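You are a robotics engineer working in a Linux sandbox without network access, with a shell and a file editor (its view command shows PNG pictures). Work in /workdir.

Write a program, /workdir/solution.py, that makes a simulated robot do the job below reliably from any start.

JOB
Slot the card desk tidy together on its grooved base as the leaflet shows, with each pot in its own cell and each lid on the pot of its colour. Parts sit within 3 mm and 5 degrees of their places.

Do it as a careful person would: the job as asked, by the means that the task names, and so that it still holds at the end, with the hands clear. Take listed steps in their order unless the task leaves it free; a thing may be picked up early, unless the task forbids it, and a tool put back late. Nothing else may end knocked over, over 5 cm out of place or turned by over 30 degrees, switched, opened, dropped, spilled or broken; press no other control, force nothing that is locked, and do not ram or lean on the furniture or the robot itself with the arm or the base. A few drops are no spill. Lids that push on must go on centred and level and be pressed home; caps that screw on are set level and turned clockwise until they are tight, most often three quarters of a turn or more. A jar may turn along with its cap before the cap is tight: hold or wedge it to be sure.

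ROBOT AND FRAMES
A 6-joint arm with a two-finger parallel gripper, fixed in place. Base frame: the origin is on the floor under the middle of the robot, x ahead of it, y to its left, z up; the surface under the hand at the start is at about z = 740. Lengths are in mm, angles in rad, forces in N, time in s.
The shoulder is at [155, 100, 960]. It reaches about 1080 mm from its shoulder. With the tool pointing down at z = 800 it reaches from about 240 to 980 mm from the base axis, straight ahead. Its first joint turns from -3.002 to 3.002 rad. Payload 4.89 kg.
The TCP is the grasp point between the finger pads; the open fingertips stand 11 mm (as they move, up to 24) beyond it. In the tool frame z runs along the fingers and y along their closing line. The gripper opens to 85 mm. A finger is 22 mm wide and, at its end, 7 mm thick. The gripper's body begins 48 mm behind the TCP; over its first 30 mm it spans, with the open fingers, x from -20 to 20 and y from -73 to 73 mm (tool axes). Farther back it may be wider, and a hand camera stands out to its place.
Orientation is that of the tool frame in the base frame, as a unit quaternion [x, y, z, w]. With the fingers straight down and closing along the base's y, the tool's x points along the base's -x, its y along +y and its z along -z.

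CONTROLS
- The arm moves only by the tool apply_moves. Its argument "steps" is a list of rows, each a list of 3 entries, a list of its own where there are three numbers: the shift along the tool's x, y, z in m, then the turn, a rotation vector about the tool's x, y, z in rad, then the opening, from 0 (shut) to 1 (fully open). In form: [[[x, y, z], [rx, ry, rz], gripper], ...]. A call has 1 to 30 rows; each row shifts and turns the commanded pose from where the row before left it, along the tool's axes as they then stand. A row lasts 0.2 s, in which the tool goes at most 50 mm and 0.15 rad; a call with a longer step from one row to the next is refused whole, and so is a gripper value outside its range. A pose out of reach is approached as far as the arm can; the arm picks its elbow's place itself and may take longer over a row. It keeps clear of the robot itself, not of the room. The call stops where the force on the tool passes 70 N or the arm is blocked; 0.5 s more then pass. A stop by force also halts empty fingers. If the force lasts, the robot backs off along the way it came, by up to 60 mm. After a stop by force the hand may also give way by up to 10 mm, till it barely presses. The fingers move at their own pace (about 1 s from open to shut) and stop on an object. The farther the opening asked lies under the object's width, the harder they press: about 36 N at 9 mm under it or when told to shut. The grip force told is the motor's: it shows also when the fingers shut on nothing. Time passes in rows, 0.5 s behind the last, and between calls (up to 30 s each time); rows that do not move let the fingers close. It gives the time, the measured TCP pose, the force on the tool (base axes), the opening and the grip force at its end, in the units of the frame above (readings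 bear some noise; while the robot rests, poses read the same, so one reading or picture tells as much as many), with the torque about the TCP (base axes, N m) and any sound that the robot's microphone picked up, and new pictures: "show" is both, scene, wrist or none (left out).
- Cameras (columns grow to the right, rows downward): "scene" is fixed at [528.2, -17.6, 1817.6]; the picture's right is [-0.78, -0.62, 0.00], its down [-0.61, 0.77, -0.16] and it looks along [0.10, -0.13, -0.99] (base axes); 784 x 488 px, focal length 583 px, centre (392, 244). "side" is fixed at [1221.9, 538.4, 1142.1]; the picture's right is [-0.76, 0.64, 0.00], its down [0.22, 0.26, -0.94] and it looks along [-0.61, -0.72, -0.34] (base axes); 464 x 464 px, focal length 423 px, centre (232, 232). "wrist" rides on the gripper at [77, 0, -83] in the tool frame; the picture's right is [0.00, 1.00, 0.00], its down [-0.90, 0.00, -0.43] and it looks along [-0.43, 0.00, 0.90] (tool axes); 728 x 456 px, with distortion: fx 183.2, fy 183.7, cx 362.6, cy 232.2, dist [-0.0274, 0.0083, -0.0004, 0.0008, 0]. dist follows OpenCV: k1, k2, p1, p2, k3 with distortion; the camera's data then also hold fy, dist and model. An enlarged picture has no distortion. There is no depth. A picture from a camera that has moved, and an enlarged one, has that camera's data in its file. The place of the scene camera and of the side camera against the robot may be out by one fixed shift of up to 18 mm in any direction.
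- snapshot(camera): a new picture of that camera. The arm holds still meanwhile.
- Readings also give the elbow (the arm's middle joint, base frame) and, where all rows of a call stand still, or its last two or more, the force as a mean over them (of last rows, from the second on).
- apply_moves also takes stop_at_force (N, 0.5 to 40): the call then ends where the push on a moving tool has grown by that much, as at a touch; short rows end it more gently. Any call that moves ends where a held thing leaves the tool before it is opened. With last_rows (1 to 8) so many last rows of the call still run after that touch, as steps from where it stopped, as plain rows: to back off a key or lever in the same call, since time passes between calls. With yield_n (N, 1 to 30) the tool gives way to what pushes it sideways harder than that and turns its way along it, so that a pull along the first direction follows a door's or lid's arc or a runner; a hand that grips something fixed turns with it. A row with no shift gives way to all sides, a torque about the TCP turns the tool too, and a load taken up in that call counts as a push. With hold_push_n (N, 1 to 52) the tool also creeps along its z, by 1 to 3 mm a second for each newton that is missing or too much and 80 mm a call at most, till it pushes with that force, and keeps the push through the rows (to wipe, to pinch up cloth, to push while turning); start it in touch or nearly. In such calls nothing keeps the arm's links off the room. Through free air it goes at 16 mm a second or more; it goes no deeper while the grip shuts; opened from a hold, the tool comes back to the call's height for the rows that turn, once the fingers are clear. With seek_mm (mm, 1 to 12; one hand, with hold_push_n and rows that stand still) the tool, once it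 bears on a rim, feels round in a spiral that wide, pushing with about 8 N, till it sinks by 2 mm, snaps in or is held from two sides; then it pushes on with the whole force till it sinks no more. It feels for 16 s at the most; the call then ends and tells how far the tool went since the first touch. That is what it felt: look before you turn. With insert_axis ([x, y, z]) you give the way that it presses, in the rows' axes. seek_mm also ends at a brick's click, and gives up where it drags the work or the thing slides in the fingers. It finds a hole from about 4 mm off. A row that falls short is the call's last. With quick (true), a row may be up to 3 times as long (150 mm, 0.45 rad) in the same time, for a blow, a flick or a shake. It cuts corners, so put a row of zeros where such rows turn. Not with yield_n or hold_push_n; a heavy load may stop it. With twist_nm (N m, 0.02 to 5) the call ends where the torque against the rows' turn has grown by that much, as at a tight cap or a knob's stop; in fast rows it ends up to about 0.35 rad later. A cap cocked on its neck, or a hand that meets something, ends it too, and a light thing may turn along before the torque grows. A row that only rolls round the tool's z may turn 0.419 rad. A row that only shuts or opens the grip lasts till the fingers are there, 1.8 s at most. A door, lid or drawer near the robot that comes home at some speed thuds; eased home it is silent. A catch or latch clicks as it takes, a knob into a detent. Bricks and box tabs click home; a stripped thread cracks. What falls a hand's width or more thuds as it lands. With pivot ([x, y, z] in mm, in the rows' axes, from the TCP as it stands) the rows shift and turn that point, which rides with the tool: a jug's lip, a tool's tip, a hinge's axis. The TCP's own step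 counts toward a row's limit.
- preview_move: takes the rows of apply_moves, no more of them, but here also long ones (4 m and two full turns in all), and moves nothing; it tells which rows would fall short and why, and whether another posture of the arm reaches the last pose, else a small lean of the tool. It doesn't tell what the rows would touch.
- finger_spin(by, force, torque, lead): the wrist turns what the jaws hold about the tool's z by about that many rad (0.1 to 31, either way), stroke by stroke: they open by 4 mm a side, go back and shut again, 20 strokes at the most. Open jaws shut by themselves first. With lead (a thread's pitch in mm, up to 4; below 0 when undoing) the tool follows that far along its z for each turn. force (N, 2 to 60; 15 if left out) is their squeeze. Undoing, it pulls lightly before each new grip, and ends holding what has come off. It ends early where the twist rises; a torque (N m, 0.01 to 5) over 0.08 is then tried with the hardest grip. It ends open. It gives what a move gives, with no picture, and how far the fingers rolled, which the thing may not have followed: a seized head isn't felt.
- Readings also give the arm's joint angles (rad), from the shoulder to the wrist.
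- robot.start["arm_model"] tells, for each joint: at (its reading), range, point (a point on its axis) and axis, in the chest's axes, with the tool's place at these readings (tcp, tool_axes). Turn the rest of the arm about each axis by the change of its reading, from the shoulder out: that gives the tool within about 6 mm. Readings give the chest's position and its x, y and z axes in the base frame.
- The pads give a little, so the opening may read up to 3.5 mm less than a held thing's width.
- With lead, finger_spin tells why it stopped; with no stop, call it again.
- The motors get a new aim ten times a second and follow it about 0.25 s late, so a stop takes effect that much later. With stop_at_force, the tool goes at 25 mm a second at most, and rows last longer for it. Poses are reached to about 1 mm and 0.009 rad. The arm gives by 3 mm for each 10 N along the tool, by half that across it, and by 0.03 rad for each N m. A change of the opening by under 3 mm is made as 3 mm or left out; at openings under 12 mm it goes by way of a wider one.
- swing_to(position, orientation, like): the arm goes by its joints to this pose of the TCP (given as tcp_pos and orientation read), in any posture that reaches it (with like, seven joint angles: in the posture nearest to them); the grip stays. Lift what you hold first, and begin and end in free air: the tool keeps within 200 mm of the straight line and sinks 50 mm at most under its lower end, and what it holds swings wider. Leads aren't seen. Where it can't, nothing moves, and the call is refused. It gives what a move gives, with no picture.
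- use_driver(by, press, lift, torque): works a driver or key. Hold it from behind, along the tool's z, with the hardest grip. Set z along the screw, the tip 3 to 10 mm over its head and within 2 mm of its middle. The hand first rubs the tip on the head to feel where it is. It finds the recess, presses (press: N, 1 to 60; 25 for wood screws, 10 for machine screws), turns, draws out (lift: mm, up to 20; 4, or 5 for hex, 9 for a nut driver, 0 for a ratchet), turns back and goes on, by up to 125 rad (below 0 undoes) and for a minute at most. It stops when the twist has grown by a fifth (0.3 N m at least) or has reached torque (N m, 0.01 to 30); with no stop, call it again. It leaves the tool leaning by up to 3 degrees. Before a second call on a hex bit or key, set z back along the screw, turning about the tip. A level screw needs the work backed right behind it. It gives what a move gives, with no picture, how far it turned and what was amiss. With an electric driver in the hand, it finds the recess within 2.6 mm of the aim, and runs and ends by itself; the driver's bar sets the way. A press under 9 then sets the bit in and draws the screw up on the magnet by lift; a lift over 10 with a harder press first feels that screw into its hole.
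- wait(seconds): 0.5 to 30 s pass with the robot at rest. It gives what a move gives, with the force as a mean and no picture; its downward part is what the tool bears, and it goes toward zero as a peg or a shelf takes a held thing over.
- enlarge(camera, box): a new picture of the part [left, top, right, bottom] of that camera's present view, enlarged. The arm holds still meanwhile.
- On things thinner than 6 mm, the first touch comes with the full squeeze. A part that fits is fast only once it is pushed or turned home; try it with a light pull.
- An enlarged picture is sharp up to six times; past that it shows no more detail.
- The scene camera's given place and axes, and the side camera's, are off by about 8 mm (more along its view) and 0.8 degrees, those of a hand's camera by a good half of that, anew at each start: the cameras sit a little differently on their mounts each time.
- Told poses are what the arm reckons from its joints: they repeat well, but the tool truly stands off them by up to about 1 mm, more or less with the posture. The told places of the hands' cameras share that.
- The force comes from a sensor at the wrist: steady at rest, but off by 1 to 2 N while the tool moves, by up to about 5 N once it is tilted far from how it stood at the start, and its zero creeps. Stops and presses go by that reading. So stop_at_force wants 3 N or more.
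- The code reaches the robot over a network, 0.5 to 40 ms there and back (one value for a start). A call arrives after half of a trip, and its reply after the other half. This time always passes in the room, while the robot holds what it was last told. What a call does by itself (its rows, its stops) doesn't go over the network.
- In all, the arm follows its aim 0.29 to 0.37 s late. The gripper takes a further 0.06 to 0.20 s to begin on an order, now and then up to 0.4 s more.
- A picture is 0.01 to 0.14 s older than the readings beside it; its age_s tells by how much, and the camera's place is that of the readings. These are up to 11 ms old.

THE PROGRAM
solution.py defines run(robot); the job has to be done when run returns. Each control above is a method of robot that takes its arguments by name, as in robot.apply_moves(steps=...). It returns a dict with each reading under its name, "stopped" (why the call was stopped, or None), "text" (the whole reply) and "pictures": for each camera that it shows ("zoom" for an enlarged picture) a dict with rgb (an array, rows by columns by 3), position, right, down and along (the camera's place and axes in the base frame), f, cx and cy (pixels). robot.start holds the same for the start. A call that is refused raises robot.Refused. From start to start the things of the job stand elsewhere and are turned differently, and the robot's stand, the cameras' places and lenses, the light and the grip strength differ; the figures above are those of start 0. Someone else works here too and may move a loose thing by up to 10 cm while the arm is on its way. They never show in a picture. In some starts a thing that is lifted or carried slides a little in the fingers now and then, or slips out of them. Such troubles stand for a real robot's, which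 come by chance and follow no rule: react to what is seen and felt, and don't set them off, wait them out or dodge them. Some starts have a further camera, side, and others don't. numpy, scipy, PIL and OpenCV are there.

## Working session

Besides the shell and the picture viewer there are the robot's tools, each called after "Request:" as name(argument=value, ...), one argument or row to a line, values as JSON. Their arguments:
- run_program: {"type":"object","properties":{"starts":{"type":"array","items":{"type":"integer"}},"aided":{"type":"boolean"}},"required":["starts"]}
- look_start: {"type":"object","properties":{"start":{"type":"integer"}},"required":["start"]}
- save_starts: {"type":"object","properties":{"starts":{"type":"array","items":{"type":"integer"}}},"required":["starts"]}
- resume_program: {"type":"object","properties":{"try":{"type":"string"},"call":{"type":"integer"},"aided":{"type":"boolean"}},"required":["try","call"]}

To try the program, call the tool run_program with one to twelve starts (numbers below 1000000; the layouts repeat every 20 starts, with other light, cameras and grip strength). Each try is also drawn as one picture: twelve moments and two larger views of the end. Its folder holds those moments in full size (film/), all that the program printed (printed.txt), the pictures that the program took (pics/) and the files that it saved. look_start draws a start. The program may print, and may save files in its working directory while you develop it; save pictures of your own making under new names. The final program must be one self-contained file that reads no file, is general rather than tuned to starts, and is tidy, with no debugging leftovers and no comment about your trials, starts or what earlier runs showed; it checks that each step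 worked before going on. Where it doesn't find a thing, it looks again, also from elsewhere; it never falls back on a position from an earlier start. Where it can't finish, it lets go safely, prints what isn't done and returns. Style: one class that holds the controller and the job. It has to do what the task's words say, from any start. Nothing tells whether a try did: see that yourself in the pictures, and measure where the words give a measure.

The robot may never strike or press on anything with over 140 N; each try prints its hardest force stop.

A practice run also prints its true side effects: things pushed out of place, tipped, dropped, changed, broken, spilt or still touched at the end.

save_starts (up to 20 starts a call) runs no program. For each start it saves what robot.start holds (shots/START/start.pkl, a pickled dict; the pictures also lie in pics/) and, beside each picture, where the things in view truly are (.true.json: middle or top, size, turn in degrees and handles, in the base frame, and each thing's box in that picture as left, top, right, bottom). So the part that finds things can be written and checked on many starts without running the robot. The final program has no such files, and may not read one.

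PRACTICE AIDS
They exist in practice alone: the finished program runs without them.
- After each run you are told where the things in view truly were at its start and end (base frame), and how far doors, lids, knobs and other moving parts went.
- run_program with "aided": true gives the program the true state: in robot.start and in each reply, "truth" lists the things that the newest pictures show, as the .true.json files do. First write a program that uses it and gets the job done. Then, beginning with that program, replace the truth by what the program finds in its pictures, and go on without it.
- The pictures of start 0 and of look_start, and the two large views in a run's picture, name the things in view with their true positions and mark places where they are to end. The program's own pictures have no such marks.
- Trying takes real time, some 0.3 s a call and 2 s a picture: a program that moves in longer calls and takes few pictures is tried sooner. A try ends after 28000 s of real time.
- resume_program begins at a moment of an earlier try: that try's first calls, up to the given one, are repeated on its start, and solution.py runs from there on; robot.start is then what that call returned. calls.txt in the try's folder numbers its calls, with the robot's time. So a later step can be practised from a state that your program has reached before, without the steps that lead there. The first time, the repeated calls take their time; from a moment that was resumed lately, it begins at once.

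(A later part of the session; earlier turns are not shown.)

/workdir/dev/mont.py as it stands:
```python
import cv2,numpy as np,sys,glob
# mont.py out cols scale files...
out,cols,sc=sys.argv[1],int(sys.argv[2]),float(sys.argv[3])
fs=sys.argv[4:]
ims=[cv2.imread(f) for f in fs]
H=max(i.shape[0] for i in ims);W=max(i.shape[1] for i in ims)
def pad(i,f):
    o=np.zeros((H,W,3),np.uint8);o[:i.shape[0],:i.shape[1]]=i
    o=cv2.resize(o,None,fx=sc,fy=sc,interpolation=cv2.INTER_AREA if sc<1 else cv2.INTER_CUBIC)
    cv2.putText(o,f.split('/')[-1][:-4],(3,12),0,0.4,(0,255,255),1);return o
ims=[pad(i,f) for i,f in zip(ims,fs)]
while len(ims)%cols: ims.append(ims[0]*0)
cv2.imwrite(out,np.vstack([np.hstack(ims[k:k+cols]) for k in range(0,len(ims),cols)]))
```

```bash
cd /workdir; grep -v '^ at' runs/008_start1/printed.txt | sed 's/err.*F /F /' | cut -c1-150 | head -90; sed -n 24,40p runs/008_start1/printed.txt | cut -c1-170
```

```text
grip at [ 672.  -527.8  805.9] F [-0.4, 0.2, 0.1] [-0.02, -0.03, -0.02] gap 2.8 27.3 t 7.0
lift at [ 672.3 -527.7  826.5] F [-0.2, 0.0, -0.4] [0.01, -0.02, -0.01] gap 2.8 27.7 t 8.0
base 0.7679558011049724 139 [-0.02  0.17 -0.11  0.02  0.01  0.05]
inhand 0.6886792452830188 73 [-0.36 -0.35 -0.03  0.05 -0.02  0.01]
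 settle 0.35 at [ 427.6 -541.7  820.5] F [-0.3, 0.1, 0.1] [-0.01, -0.01, 0.0] gap 2.8 27.8 t 15.4
 settle 0.45 at [ 426.6 -541.4  820.6] F [-0.5, 0.0, -0.1] [0.0, -0.05, 0.0] gap 2.8 28.2 t 16.4
 settle 0.22 at [ 426.7 -541.4  820.5] F [-0.3, 0.0, 0.1] [0.01, -0.02, 0.0] gap 2.8 27.8 t 17.4
 settle 0.22 at [ 426.7 -541.4  820.5] F [-0.2, 0.0, 0.2] [0.0, 0.0, 0.0] gap 2.8 27.7 t 18.5
 settle 0.22 at [ 427.1 -540.4  820.2] F [-0.3, 0.2, 0.1] [-0.01, -0.02, 0.0] gap 2.8 28.0 t 19.5
 settle -0.81 at [ 426.6 -541.5  820.3] F [-0.3, 0.0, -0.6] [0.0, -0.02, 0.0] gap 2.8 27.8 t 20.5
 settle 0.32 at [ 426.7 -541.5  820.4] F [-0.2, 0.1, -0.6] [-0.01, -0.02, -0.01] gap 2.8 27.6 t 21.6
 settle 0.32 at [ 427.1 -540.5  820.3] F [-0.5, 0.1, -0.3] [-0.01, -0.06, 0.0] gap 2.8 28.1 t 22.6
   in goal [ 0.76  0.48  8.33 -0.15 -2.89 -0.16]
down at [ 427.  -541.   815.6] F [-0.4, 0.0, -0.2] [-0.01, -0.04, -0.01] gap 2.8 27.7 t 24.3
   in goal [ 0.69 -0.03  3.63 -0.15 -2.89 -0.16]
butt at [ 424.5 -540.7  815.4] F [-0.3, 0.3, -0.6] [0.02, 0.0, -0.01] gap 2.8 27.9 t 25.9
   in goal [-1.61  0.11  3.64 -0.02 -3.11 -0.27]
level at [ 427.7 -540.5  814.7] F [-0.1, 0.0, 0.7] [0.01, -0.07, 0.01] gap 2.8 27.9 t 26.9
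   in goal [-1.43  0.83  0.17 -0.14 -0.02  0.19]
home at [ 427.5 -540.7  813.8] F [0.0, -0.6, -0.1] [-0.02, -0.04, -0.09] gap 3.1 28.3 t 28.0
   in goal [-1.73  0.51 -0.83 -0.14  0.09  0.07]
grip at [ 427.5 -540.8  813.9] F [-0.5, 0.2, -0.3] [-0.02, -0.06, -0.01] gap 16.7 0.1 t 29.3
grip at [ 671.9 -561.3  806.4] F [0.0, 0.2, 0.3] [-0.02, 0.01, -0.01] gap 2.8 27.9 t 40.0
lift at [ 672.2 -561.3  825.8] F [-0.1, 0.4, -0.6] [-0.05, 0.0, -0.03] gap 2.8 27.4 t 41.0
base 0.65748031496063 167 [ 0.77 -0.12 -0.32 -0.02 -0.   -0.21]
inhand 0.42452830188679247 45 [-0.22 -0.25 -0.01  0.04 -0.   -0.  ]
 settle 0.97 at [ 430.9 -490.7  820.9] F [-0.1, 0.0, 0.1] [0.02, -0.01, 0.01] gap 0.0 26.5 t 48.3
 settle -0.25 at [ 430.9 -490.7  820.9] F [-0.3, 0.0, 0.0] [0.02, -0.03, 0.01] gap 0.0 26.7 t 49.3
 settle -0.25 at [ 430.9 -490.7  820.9] F [-0.1, 0.0, 0.0] [0.01, 0.0, 0.01] gap 0.0 27.0 t 50.3
 settle -0.25 at [ 430.5 -491.6  821. ] F [-0.2, 0.0, -0.1] [0.01, -0.02, -0.01] gap 0.0 27.0 t 51.4
 settle 0.67 at [ 431.  -490.8  821. ] F [-0.4, 0.1, 0.0] [0.0, -0.05, -0.01] gap 0.0 26.1 t 52.4
   in goal [ 2.38  0.47  9.11 -0.08 -3.23  0.2 ]
down at [ 431.1 -490.8  811.4] F [-0.5, 0.1, 0.2] [-0.01, -0.06, 0.01] gap 0.0 26.7 t 54.0
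   in goal [ 2.48  0.48 -0.49 -0.08 -3.23  0.2 ]
butt at [ 426.8 -490.2  811.5] F [0.0, -0.1, -0.1] [0.02, 0.0, 0.0] gap 0.0 26.6 t 55.7
   in goal [-1.85  0.74 -0.39 -0.08 -3.23  0.2 ]
level at [ 430.  -490.4  809.7] F [0.1, 0.1, 0.0] [-0.01, 0.03, 0.0] gap 0.0 26.9 t 56.7
   in goal [-1.43  0.67 -4.78 -0.19 -0.36  0.2 ]
home at [ 429.9 -490.5  801. ] F [-0.5, 0.4, 0.0] [-0.06, -0.06, 0.02] gap 0.0 27.0 t 58.3
   in goal [ -1.41   0.45 -13.37  -0.3   -0.48   0.2 ]
grip at [ 430.  -490.6  801. ] F [-0.2, -0.2, 0.0] [0.03, -0.02, 0.01] gap 16.7 0.0 t 59.6
grip at [ 672.2 -595.2  805.5] F [-0.5, 0.0, 0.1] [0.03, -0.05, 0.02] gap 2.8 27.7 t 68.8
lift at [ 672.2 -595.5  825.3] F [-0.2, 0.2, -0.4] [-0.02, 0.0, -0.02] gap 2.8 27.3 t 69.8
base 0.545045045045045 121 [ 0.72  0.04 -0.15 -0.03  0.01 -0.19]
inhand 0.4716981132075472 50 [-0.54 -0.46 -0.02 -0.   -0.01  0.04]
 settle 0.47 at [ 435.1 -441.8  820.8] F [-0.4, 0.1, -0.2] [-0.02, -0.05, 0.0] gap 0.0 26.7 t 77.2
 settle 0.47 at [ 435.5 -441.   821. ] F [-0.2, -0.1, -0.2] [0.0, -0.01, -0.01] gap 0.0 27.2 t 78.2
 settle -0.36 at [ 435.5 -441.   821. ] F [0.0, 0.1, -0.1] [-0.01, 0.02, 0.0] gap 0.0 26.3 t 79.3
 settle -0.36 at [ 435.1 -442.1  821.1] F [-0.5, 0.3, 0.1] [-0.04, -0.06, -0.01] gap 0.0 26.4 t 80.3
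 settle 0.77 at [ 435.5 -441.1  821.2] F [-0.2, 0.0, -0.4] [0.0, -0.03, -0.01] gap 0.0 26.4 t 81.3
 settle -0.26 at [ 435.5 -441.1  821.2] F [-0.3, 0.2, -0.3] [-0.04, -0.04, 0.0] gap 0.0 26.4 t 82.4
 settle -0.26 at [ 435.5 -441.2  821.2] F [-0.3, 0.5, -0.5] [-0.06, -0.05, 0.01] gap 0.0 26.6 t 83.4
   in goal [ 1.89 -0.01  9.56  0.08 -2.77 -0.11]
down at [ 435.1 -441.8  811.7] F [-0.6, 0.0, -0.1] [0.02, -0.08, 0.01] gap 0.0 26.2 t 85.0
   in goal [ 1.54 -0.64  0.06  0.08 -2.77 -0.11]
butt at [ 431.  -441.3  812. ] F [0.1, 0.2, 0.1] [-0.01, 0.02, -0.01] gap 0.0 26.3 t 86.5
   in goal [-2.59 -0.46  0.36  0.08 -2.77 -0.11]
level at [ 433.7 -441.2  809.8] F [-0.3, 0.1, -0.1] [-0.01, -0.04, 0.0] gap 0.0 26.1 t 87.5
   in goal [-2.46 -0.03 -4.2   0.31 -0.12 -0.23]
home at [ 433.8 -441.5  800.9] F [-0.5, 0.1, 0.1] [0.0, -0.05, 0.01] gap 0.0 26.9 t 89.2
   in goal [ -2.22  -0.32 -13.     0.32  -0.24  -0.23]
grip at [ 433.8 -441.5  800.9] F [-0.6, 0.0, 0.1] [0.0, -0.08, 0.01] gap 16.7 0.1 t 90.4
placed 0 0.88 [ 0.93  0.13 -0.19  0.31  0.12 -0.25]
placed 1 0.14 [ 0.22 -0.   -0.13  0.04 -0.14  0.13]
placed 2 0.69 [ 1.62  0.23 -0.55  0.25 -0.15 -0.26]
grip at [ 697.9 -391.   798.4] F [-0.3, 0.0, 0.2] [-0.01, -0.03, 0.01] gap 2.8 27.0 t 99.9
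lift at [ 697.8 -390.9  818.3] F [-0.2, 0.0, -0.4] [0.01, 0.0, -0.02] gap 2.8 27.7 t 100.9
   in goal [ 0.37 -0.17 46.08 -0.09 -0.43  0.01]
down at [ 409.4 -465.5  807.6] F [-0.3, 0.4, 0.8] [-0.01, -0.03, -0.02] gap 2.8 27.7 t 111.5
   in goal [ 0.05 -0.45  0.61  0.06 -0.26  0.01]
grip at [ 409.4 -465.4  807.6] F [0.1, 0.2, 0.5] [-0.03, 0.02, 0.0] gap 16.7 0.1 t 112.5
grip at [ 697.4 -425.9  798. ] F [-0.1, 0.3, -0.2] [-0.03, -0.01, 0.0] gap 2.8 27.6 t 122.7
lift at [ 697.3 -425.8  818. ] F [-0.2, 0.2, -0.3] [-0.02, -0.02, -0.01] gap 2.8 27.6 t 123.8
   in goal [-0.4   0.46 46.24  0.21  0.15 -0.1 ]
down at [ 459.4 -469.5  839.6] F [-1.2, 0.0, -0.2] [0.01, -0.07, -0.03] gap 2.8 28.0 t 132.8
   in goal [ 0.77  0.53 32.97  0.39 -0.17 -0.43]
grip at [ 459.4 -469.2  839.9] F [-0.2, -0.2, -0.1] [0.03, -0.01, 0.0] gap 16.7 0.2 t 133.9
grip at [ 697.4 -459.7  799.1] F [0.3, 0.2, 0.6] [-0.03, 0.01, 0.01] gap 2.8 27.9 t 143.9
lift at [ 697.1 -459.5  818.3] F [0.1, 0.4, -0.5] [-0.06, 0.02, -0.01] gap 2.8 27.6 t 144.9
   in goal [-0.23  0.16 45.72  0.2   0.19  0.01]
down at [ 508.7 -471.7  812. ] F [-0.1, -0.1, -0.3] [0.05, 0.05, -0.02] gap 2.8 27.6 t 155.5
   in goal [-0.79 -0.18  4.22  0.46 -0.04  0.01]
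grip at [ 508.9 -472.   812.2] F [-0.2, -0.1, -0.4] [0.02, -0.02, 0.0] gap 16.7 0.0 t 156.5
grip at [ 697.3 -493.7  797.7] F [-0.2, 0.0, 0.0] [-0.01, -0.02, 0.0] gap 2.8 28.1 t 166.9
lift at [ 697.4 -493.6  817.6] F [0.0, -0.2, -0.4] [0.03, 0.01, -0.01] gap 2.8 27.6 t 168.0
   in goal [ 0.47 -0.61 45.97 -0.3  -0.14 -0.12]
down at [ 559.1 -476.6  806.5] F [0.0, 0.1, 0.7] [0.0, 0.0, 0.0] gap 2.8 28.3 t 178.6
   in goal [ 0.55 -0.41  0.17 -0.3  -0.14 -0.12]
grip at [ 559.  -476.7  806.5] F [-0.2, 0.1, 0.5] [-0.01, -0.01, 0.01] gap 16.7 0.0 t 179.8
grip at [ 524.7 -336.6  810.5] F [-0.1, 0.0, 0.2] [0.01, 0.0, 0.01] gap 2.8 28.0 t 190.7
butt at [ 424.5 -540.7  815.4] err [ 1.49  0.01 -0.2 ] [ 0.11 -0.23 -0.11] stopped in row 4: the force on F [-0.3, 0.3, -0.6] [0.02, 0.0, -0.01] gap 2.8 27.9 t 25.9
   in goal [-1.61  0.11  3.64 -0.02 -3.11 -0.27]
level at [ 427.7 -540.5  814.7] err [0.17 0.44 1.21] [-0.11  0.1   0.46]  F [-0.1, 0.0, 0.7] [0.01, -0.07, 0.01] gap 2.8 27.9 t 26.9
   in goal [-1.43  0.83  0.17 -0.14 -0.02  0.19]
home at [ 427.5 -540.7  813.8] err [-0.2 -0.2  8.1] [ 0.    0.11 -0.11] stopped in row 3: the force on F [0.0, -0.6, -0.1] [-0.02, -0.04, -0.09] gap 3.1 28.3 t 28.0
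   in goal [-1.73  0.51 -0.83 -0.14  0.09  0.07]
grip at [ 427.5 -540.8  813.9] err [ 0.  -0.1  0.1] [ 0.45 -0.13  0.  ]  F [-0.5, 0.2, -0.3] [-0.02, -0.06, -0.01] gap 16.7 0.1 t 29.3
 at [ 427.9 -541.   854.7] err [ 0.4 -0.2  0.8] [0. 0. 0.]  F [0.1, -0.1, -0.5] [0.02, 0.04, -0.01] gap 16.7 0.0 t 30.7
 at [ 427.1 -540.3  934.1] err [-0.8  0.7 -0.6] [0. 0. 0.]  F [-0.2, 0.3, -0.3] [-0.03, -0.04, -0.01] gap 16.7 0.1 t 31.7
 at [ 672.6 -562.4  936.4] err [ 0.4 -1.   0.4] [-0.23 -0.11  0.11]  F [0.2, -0.2, -0.1] [0.02, 0.04, 0.0] gap 20.8 0.0 t 34.4
 at [ 671.8 -561.5  836.5] err [-0.4 -0.1  0.5] [-0.11  0.    0.11]  F [-0.5, 0.6, 0.4] [-0.06, -0.06, 0.01] gap 20.8 0.1 t 36.5
 at [ 672.6 -560.4  805.4] err [ 0.4  1.  -0.6] [ 0.    0.11 -0.34]  F [-0.2, -0.1, -0.1] [0.03, -0.01, 0.01] gap 20.8 0.0 t 37.9
 at [ 671.9 -561.3  806.4] err [-0.3  0.1  0.4] [0.   0.11 0.11]  F [-0.1, 0.3, -0.1] [-0.02, -0.02, 0.0] gap 20.8 0.1 t 38.8
grip at [ 671.9 -561.3  806.4] err [0. 0. 0.] [0. 0. 0.]  F [0.0, 0.2, 0.3] [-0.02, 0.01, -0.01] gap 2.8 27.9 t 40.0
lift at [ 672.2 -561.3  825.8] err [ 0.3  0.  -0.6] [0. 0. 0.]  F [-0.1, 0.4, -0.6] [-0.05, 0.0, -0.03] gap 2.8 27.4 t 41.0
 at [ 671.7 -562.3  926.4] err [-0.5 -0.9  0.4] [ 0.34 -0.34  0.11]  F [-0.2, 0.2, -0.5] [-0.03, -0.01, 0.0] gap 0.0 14.5 t 42.3
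 at [ 668.5 -560.7  925.7] err [237.82 -68.98   4.71] [0.44 2.64 4.25] stopped in row 1: the held thi F [0.2, -0.2, -0.3] [0.04, 0.04, 0.0] gap 0.0 26.5 t 42.9
```

View /workdir/runs/008_start1/film.png

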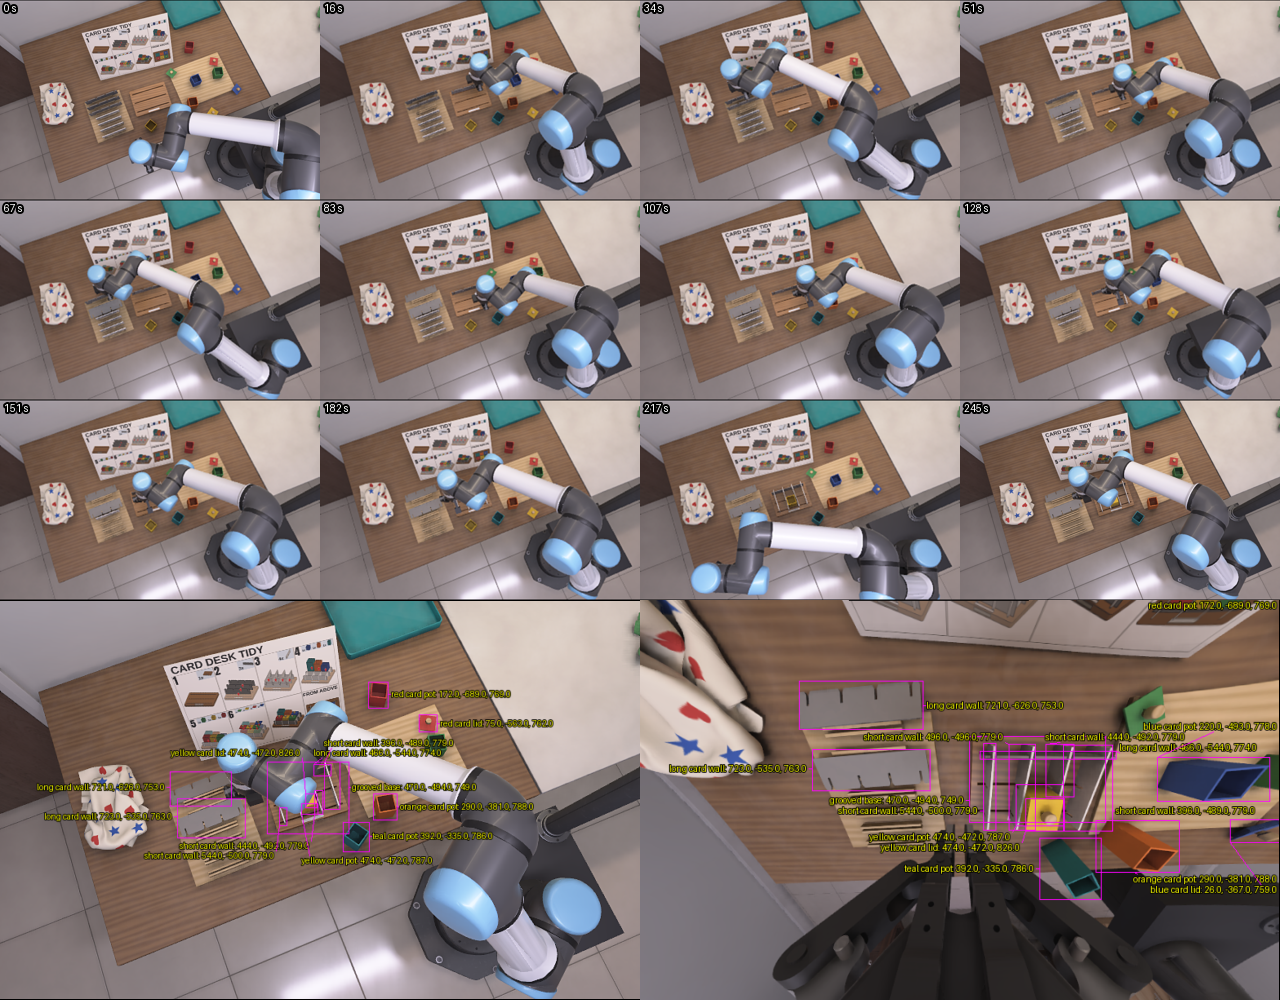

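```bash
cd /workdir
grep -v '^ at' runs/008_start1/printed.txt | sed 's/err.*F /F /' | cut -c1-150 | sed -n 90,100p; python3 dev/mont.py pics/a.png 3 0.8 $(ls runs/008_start1/pics/*zoom.png | tail -n 12)
```

```text
grip at [ 524.7 -336.6  810.5] F [-0.1, 0.0, 0.2] [0.01, 0.0, 0.01] gap 2.8 28.0 t 190.7
lift at [ 523.7 -336.1  830.3] F [-0.1, -0.1, -0.8] [0.02, 0.0, -0.01] gap 2.8 27.6 t 191.8
inhand 0.6510067114093959 97 [ 0.7   0.76  3.09  0.66  1.03 -0.38]
   in goal [ 0.29  0.32 45.53 -0.13 -0.   -0.38]
down at [ 487.8 -451.3  866.8] F [-0.5, -0.1, 1.0] [-0.05, -0.08, 0.0] gap 2.8 28.1 t 199.8
   in goal [-0.13  0.66 41.51  0.1   0.01 -0.38]
grip at [ 487.8 -451.3  866.7] F [0.1, -0.1, 0.3] [0.01, 0.02, 0.0] gap 12.7 0.1 t 200.9
grip at [ 202.2 -300.6  776. ] F [0.1, 0.1, -0.3] [-0.02, 0.02, 0.0] gap 15.5 32.5 t 211.0
lift at [ 203.  -299.5  795.4] F [0.2, 0.1, -0.4] [-0.01, 0.04, -0.02] gap 15.5 32.9 t 212.0
down at [ 484.9 -470.7  851.1] F [0.0, 0.0, 0.2] [0.0, 0.02, 0.01] gap 15.5 32.6 t 229.4
   in goal [ 0.41 -0.86 -0.6  -0.08  0.11  0.  ]
```

View /workdir/pics/a.png

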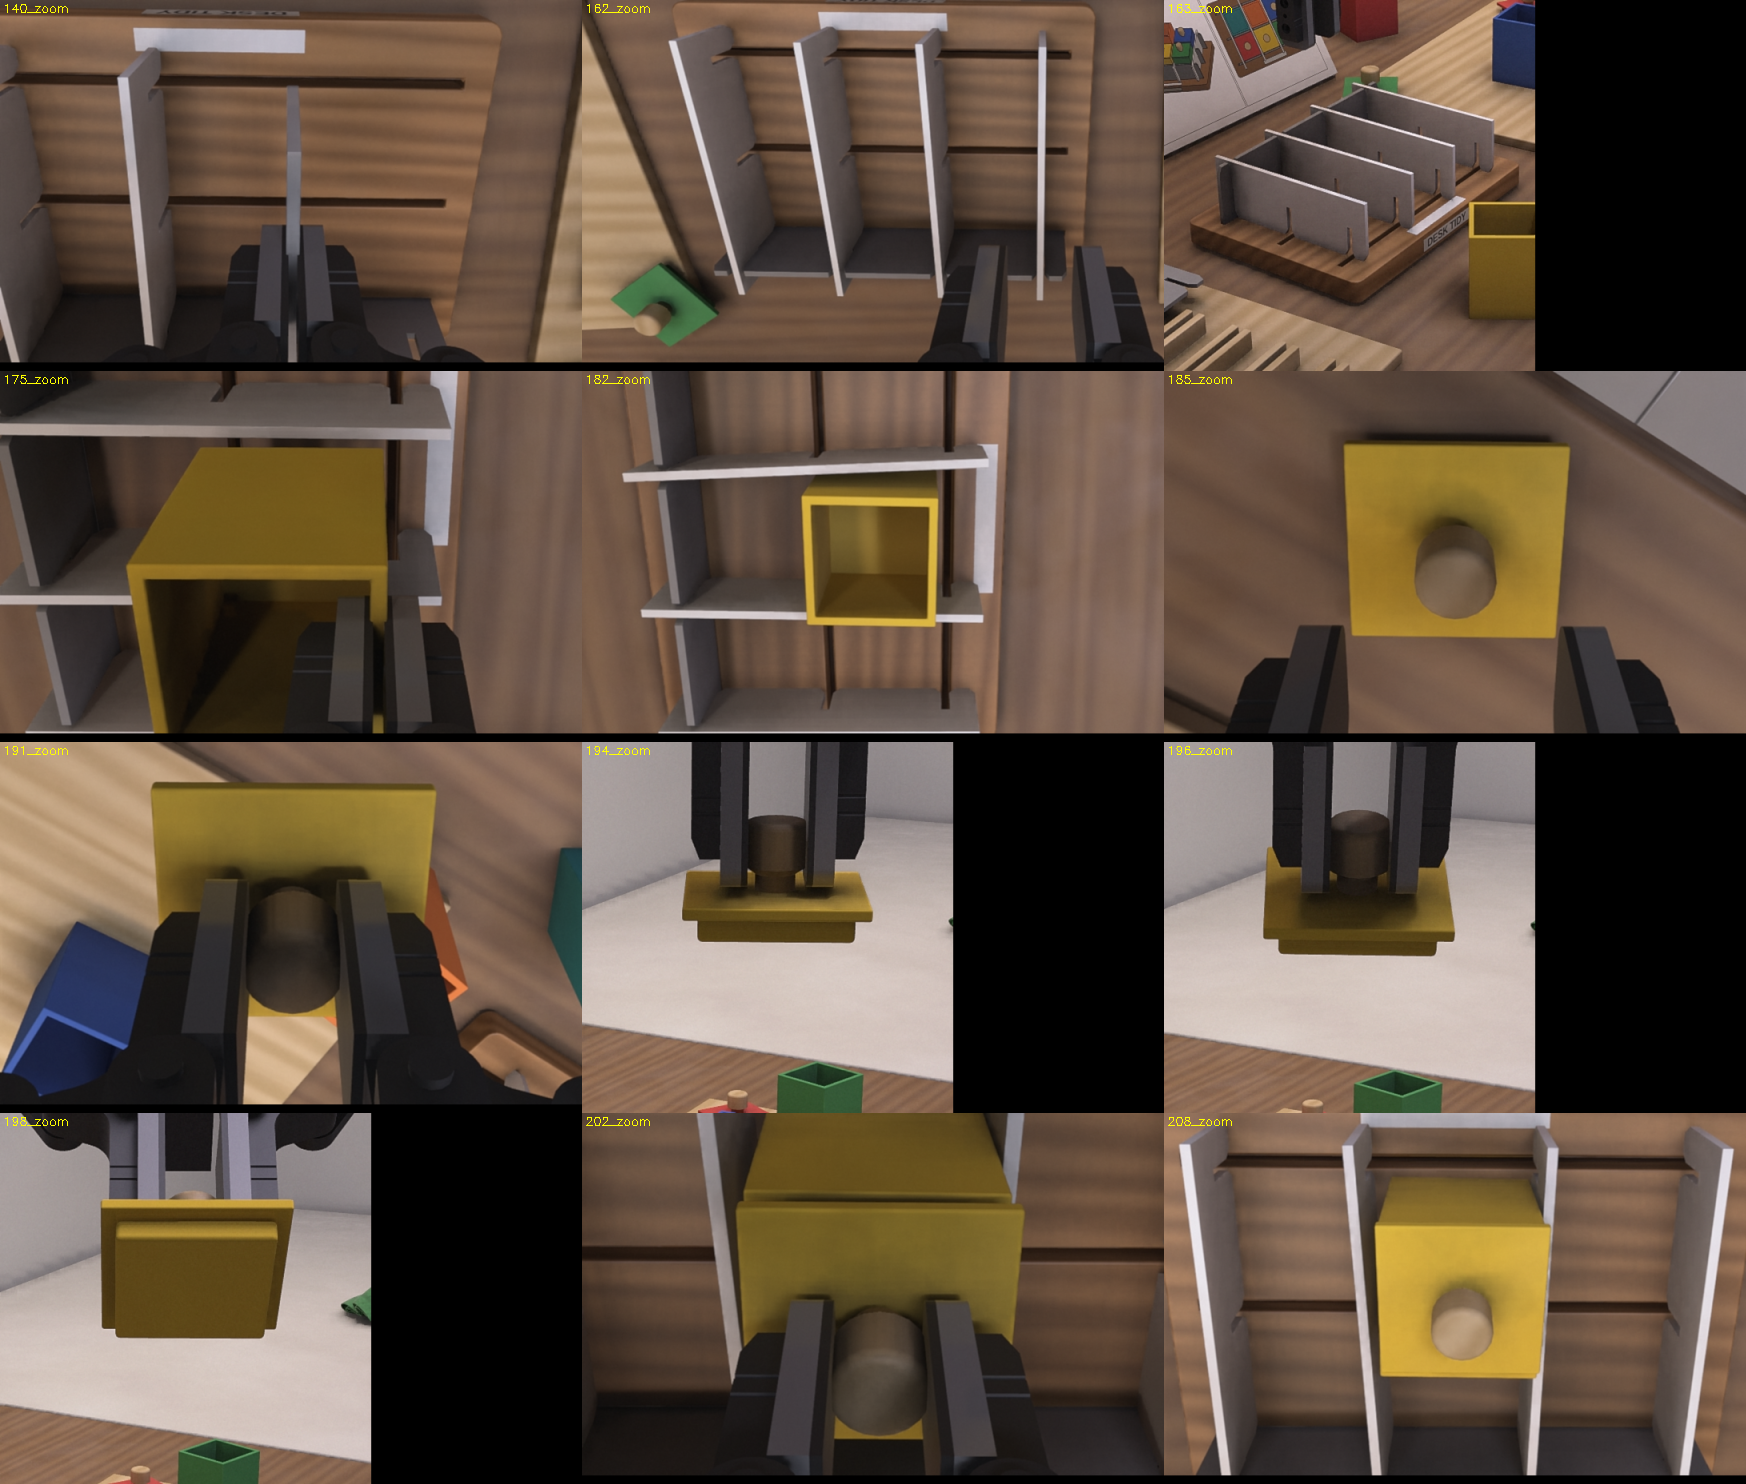

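```bash
cd /workdir; ls; cat dev/vision.py
```

```text
dev
pics
runs
shots
solution.py
start0
from types import SimpleNamespace as Record

import cv2
import numpy as np
from scipy.spatial.transform import Rotation

# Heights and sizes, in mm.
TABLE_Z = 740.0
BOARD_Z = 749.0
BASE_Z = 758.0
PITCH = 50.0
CARD = 3.0
GROOVE_LENGTH, GROOVE_WIDTH, GROOVE_DEPTH = 178.0, 4.0, 10.0
RACK_PITCH = 34.0
POT = 45.0
UP = np.array([0.0, 0.0, 1.0])


# ---------------------------------------------------------------- geometry

def pose(position=(0, 0, 0), turn=(0, 0, 0)):
    """A 4x4 pose from a position and a rotation vector or matrix."""
    T = np.eye(4)
    turn = np.asarray(turn, float)
    T[:3, :3] = turn if turn.ndim == 2 else cv2.Rodrigues(turn)[0]
    T[:3, 3] = position
    return T


def flat(x, y, z, yaw):
    return pose((x, y, z), (0, 0, yaw))


def inverse(T):
    return pose(-T[:3, :3].T @ T[:3, 3], T[:3, :3].T)


def apply(T, points):
    return np.asarray(points, float) @ T[:3, :3].T + T[:3, 3]


def twist(T):
    """Position and rotation vector of a pose, as six numbers."""
    return np.concatenate([T[:3, 3], Rotation.from_matrix(T[:3, :3]).as_rotvec()])


def nudged(T, step):
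    return T @ pose(step[:3], step[3:])


def shifted(T, offset):
    return pose(offset) @ T


def heading(T):
    return np.arctan2(T[1, 0], T[0, 0])


def wrap(angle, period=2 * np.pi):
    return (angle + period / 2) % period - period / 2


def unit(v):
    return v / np.maximum(np.linalg.norm(v, axis=-1, keepdims=True), 1e-9)


def box(x, y, z):
    """A box from its three spans, as (pose of its middle, half sizes)."""
    spans = np.sort(np.array([x, y, z], float))
    return pose(spans.mean(1)), (spans[:, 1] - spans[:, 0]) / 2


def placed(T, boxes):
    return [(T @ middle, half) for middle, half in boxes]


def hidden(eye, points, boxes, shrink=0.25):
    """Which points a box hides from the eye."""
    out = np.zeros(len(points), bool)
    for middle, half in boxes:
        back = inverse(middle)
        start = apply(back, points)
        way = apply(back, eye) - start
        way[np.abs(way) < 1e-9] = 1e-9
        low, high = (shrink - half - start) / way, (half - shrink - start) / way
        enter, leave = np.minimum(low, high).max(1), np.maximum(low, high).min(1)
        out |= (enter < leave) & (leave > 0) & (enter < 1)
    return out


# ---------------------------------------------------------------- edge models

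def edge_model(edges, boxes, spacing):
    """Points along edges given as (start, end, face normal, face normal, bright side)."""
    rows = []
    for start, end, first, second, bright in edges:
        start, end = np.array(start, float), np.array(end, float)
        length = np.linalg.norm(end - start)
        count = max(2, int(length / spacing))
        margin = min(1.0, length / 3) / length
        for t in np.linspace(margin, 1 - margin, count):
            rows.append([start + t * (end - start), unit(end - start), first, second, bright])
    points, along, first, second, bright = np.array(rows, float).transpose(1, 0, 2)
    return Record(points=points, along=along, first=first, second=second, bright=bright, boxes=boxes)


def ring(x, y, z, face, lit=0, inward=False):
    """The four edges of a level rectangle; lit is 1 where its inside is the brighter side."""
    corners = np.array([(x[0], y[0], z), (x[1], y[0], z), (x[1], y[1], z), (x[0], y[1], z)], float)
    edges = []
    for start, end in zip(corners, np.roll(corners, -1, 0)):
        out = np.cross(unit(end - start), UP)
        edges.append((start, end, face, -out if inward else out, -lit * out))
    return edges


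def base_model():
    """The grooved base: origin in the middle of its top, the label on the -y side."""
    edges = ring((-30, 30), (-69, -61), 0, UP, lit=1)
    for y in (-PITCH, 0, PITCH):
        edges += ring((-GROOVE_LENGTH / 2, GROOVE_LENGTH / 2),
                      (y - GROOVE_WIDTH / 2, y + GROOVE_WIDTH / 2), 0, UP, lit=-1)
    return edge_model(edges, [box((-100, 100), (-73, 73), (-18, 0))], 3.0)


def wall_model(length, height, slots, slots_up):
    """A slotted wall: origin in the middle of its lower edge, x along it."""
    gap, depth, wide, high = 1.9, 21.0, 2.3, 4.5
    ends = [-length / 2] + [s + side * gap for s in slots for side in (-1, 1)] + [length / 2]
    level = (lambda d: height - d) if slots_up else (lambda d: d)
    outline, span = [(-length / 2, level(height))], (-CARD / 2, CARD / 2)
    boxes = [box((-length / 2, length / 2), span, (level(height), level(depth)))]
    for left, right in zip(ends[::2], ends[1::2]):
        outline += [(left, level(depth))] * (left != ends[0])
        outline += [(left, level(high)), (left + wide, level(0)), (right - wide, level(0)), (right, level(high))]
        outline += [(right, level(depth))] * (right != ends[-1])
        boxes += [box((left, right), span, (level(depth + 1), level(high))),
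                  box((left + wide, right - wide), span, (level(high + 1), level(0)))]
    outline = np.array(outline + [(length / 2, level(height))])
    corners = np.insert(outline, 1, 0.0, axis=1)
    across = np.array([0.0, 1.0, 0.0])
    normals = np.cross(unit(np.roll(corners, -1, 0) - corners), across) * (1 if slots_up else -1)
    edges = []
    for i, corner in enumerate(corners):
        edges.append((corner - across * CARD / 2, corner + across * CARD / 2, normals[i - 1], normals[i], 0 * UP))
        for face in (across, -across):
            edges.append((corner + face * CARD / 2, corners[(i + 1) % len(corners)] + face * CARD / 2,
                          face, normals[i], 0 * UP))
    return edge_model(edges, boxes, 2.5)


def pot_model(height):
    """An open square pot: origin in the middle of its underside."""
    outer, inner = POT / 2, POT / 2 - CARD
    edges = ring((-outer, outer), (-outer, outer), height, UP)
    edges += ring((-inner, inner), (-inner, inner), height, UP, lit=-1)
    edges += ring((-outer, outer), (-outer, outer), 0, -UP)
    boxes = [box((-outer, outer), (-outer, outer), (0, CARD))]
    for side in (-1, 1):
        boxes += [box((side * inner, side * outer), (-outer, outer), (0, height)),
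                  box((-outer, outer), (side * inner, side * outer), (0, height))]
        for other in (-1, 1):
            edges.append(((side * outer, other * outer, 0), (side * outer, other * outer, height),
                          (side, 0, 0), (0, other, 0), 0 * UP))
    return edge_model(edges, boxes, 2.5)


# ---------------------------------------------------------------- pictures

def project(view, points):
    local = apply(inverse(view.pose), points)
    return view.f * local[..., :2] / np.maximum(local[..., 2:], 1.0) + view.centre


def inside(view, pixels, margin=3):
    size = np.array(view.image.shape[1::-1])
    return ((pixels > margin) & (pixels < size - 1 - margin)).all(-1)


def sample(image, pixels):
    grid = pixels.reshape(len(pixels), -1, 2).astype(np.float32)
    values = cv2.remap(image, grid, None, cv2.INTER_LINEAR, borderMode=cv2.BORDER_REPLICATE)
    return values.reshape(pixels.shape[:-1] + image.shape[2:])


def make_view(picture, mount=np.eye(4), hand=()):
    """A picture without distortion, with its camera's pose corrected by mount."""
    axes = np.column_stack([picture["right"], picture["down"], picture["along"]])
    told = pose(picture["position"], Rotation.from_matrix(axes).as_matrix())
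    image = cv2.GaussianBlur(picture["rgb"].astype(np.float32), (0, 0), 0.8)
    centre = np.array([picture["cx"], picture["cy"]]) - 0.5
    return Record(image=image, told=told, pose=told @ mount, f=picture["f"], centre=centre, hand=list(hand))


def visible_edges(view, model, T, others=()):
    """Indices of the model's edge points that the view shows."""
    eye = view.pose[:3, 3]
    sight = unit(apply(inverse(T), eye) - model.points)
    facing = np.maximum((sight * model.first).sum(1), (sight * model.second).sum(1)) > 0.01
    crosswise = np.abs((sight * model.along).sum(1)) < 0.97
    points = apply(T, model.points)
    chosen = np.flatnonzero(facing & crosswise & inside(view, project(view, points)))
    return chosen[~hidden(eye, points[chosen], placed(T, model.boxes) + view.hand + list(others))]


def edge_frames(view, model, T, chosen):
    """Pixels of edge points, the edges' normals there, and the bright side (or 0)."""
    points = model.points[chosen]
    pixels = project(view, apply(T, points))
    along = unit(project(view, apply(T, points + model.along[chosen])) - pixels)
    normal = along[:, ::-1] * (1, -1)
    bright = project(view, apply(T, points + model.bright[chosen])) - pixels
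    return pixels, normal, np.sign((bright * normal).sum(1).round(6))


def edge_strength(profile, bright):
    """How sharply colour profiles change, relative to their brightness."""
    change = (profile[..., 2:, :] - profile[..., :-2, :]) / 2
    strength = np.linalg.norm(change, axis=-1) / np.sqrt(profile[..., 1:-1, :].mean(-1) + 25)
    return strength * (change.sum(-1) * bright[..., None] >= 0)


def match_edges(view, model, T, chosen, reach):
    """For each edge point the best edge in the picture within reach pixels."""
    pixels, normal, bright = edge_frames(view, model, T, chosen)
    steps = np.arange(-int(reach) - 3, int(reach) + 4)
    along = normal[:, ::-1] * (1, -1)
    grid = (pixels[:, None, None] + steps[:, None, None] * normal[:, None, None]
            + np.array([-2, 0, 2])[:, None] * along[:, None, None])
    strength = edge_strength(sample(view.image, grid).mean(2), bright)
    before, here, after = strength[:, :-2], strength[:, 1:-1], strength[:, 2:]
    steps = steps[2:-2]
    merit = np.sqrt(np.minimum(here, 2.0)) * np.exp(-(steps / reach) ** 2)
    merit *= (here >= before) & (here > after) & (here > 0.22)
    rows, best = np.arange(len(pixels)), merit.argmax(1)
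    before, here, after = before[rows, best], here[rows, best], after[rows, best]
    offset = steps[best] + 0.5 * (after - before) / np.maximum(2 * here - before - after, 1e-6)
    found = merit[rows, best] > 0
    return Record(view=view, points=model.points[chosen][found], normal=normal[found],
                  pixels=(pixels + offset[:, None] * normal)[found], asked=len(chosen))


def misses(match, T):
    """Distances in pixels between a match's edges and the model's at pose T."""
    return ((project(match.view, apply(T, match.points)) - match.pixels) * match.normal).sum(1)


def solve(residuals, sigma, scales=(20, 8, 3, 1, 1, 1)):
    """Robust least squares for parameters that are expected to be zero within sigma."""
    sigma = np.asarray(sigma, float)
    x = np.zeros(len(sigma))
    for scale in scales:
        r = residuals(x * sigma)
        J = np.column_stack([(residuals((x + 1e-3 * e) * sigma) - r) / 1e-3 for e in np.eye(len(x))])
        weight = 1 / (1 + (r / scale) ** 2) ** 2 / 2
        x -= np.linalg.solve(J.T @ (J * weight[:, None]) + np.eye(len(x)), J.T @ (r * weight) + x)
    return x * sigma


def fit(views, model, guess, sigma, others=(), reaches=(8, 4, 3, 2), start=None):
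    """The pose, within about sigma of guess, at which the model's edges lie on the pictures'."""
    T = guess if start is None else start
    matches = []
    for reach in reaches:
        shown = [(view, visible_edges(view, model, T, others)) for view in views]
        matches = [match_edges(view, model, T, chosen, reach) for view, chosen in shown if len(chosen)]
        if sum(len(m.points) for m in matches) < 8:
            return Record(pose=T, support=0.0, count=0, matches=[])
        now = twist(inverse(guess) @ T)
        r = np.concatenate([misses(m, T) for m in matches])
        J = np.column_stack([(np.concatenate([misses(m, nudged(guess, now + step)) for m in matches]) - r) / 1e-4
                             for step in 1e-4 * np.eye(6)])
        change = np.zeros(6)
        for scale in (reach, reach / 2, reach / 3, reach / 3):
            weight = 1 / (1 + ((r + J @ change) / scale) ** 2) ** 2 / 2
            prior = np.diag(1 / np.asarray(sigma, float) ** 2)
            change = -np.linalg.solve(J.T @ (J * weight[:, None]) + prior, J.T @ (r * weight) + prior @ now)
        T = nudged(guess, now + change)
    count = int(sum((np.abs(misses(m, T)) < 1.2).sum() for m in matches))
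    return Record(pose=T, support=count / sum(m.asked for m in matches), count=count, matches=matches)
```

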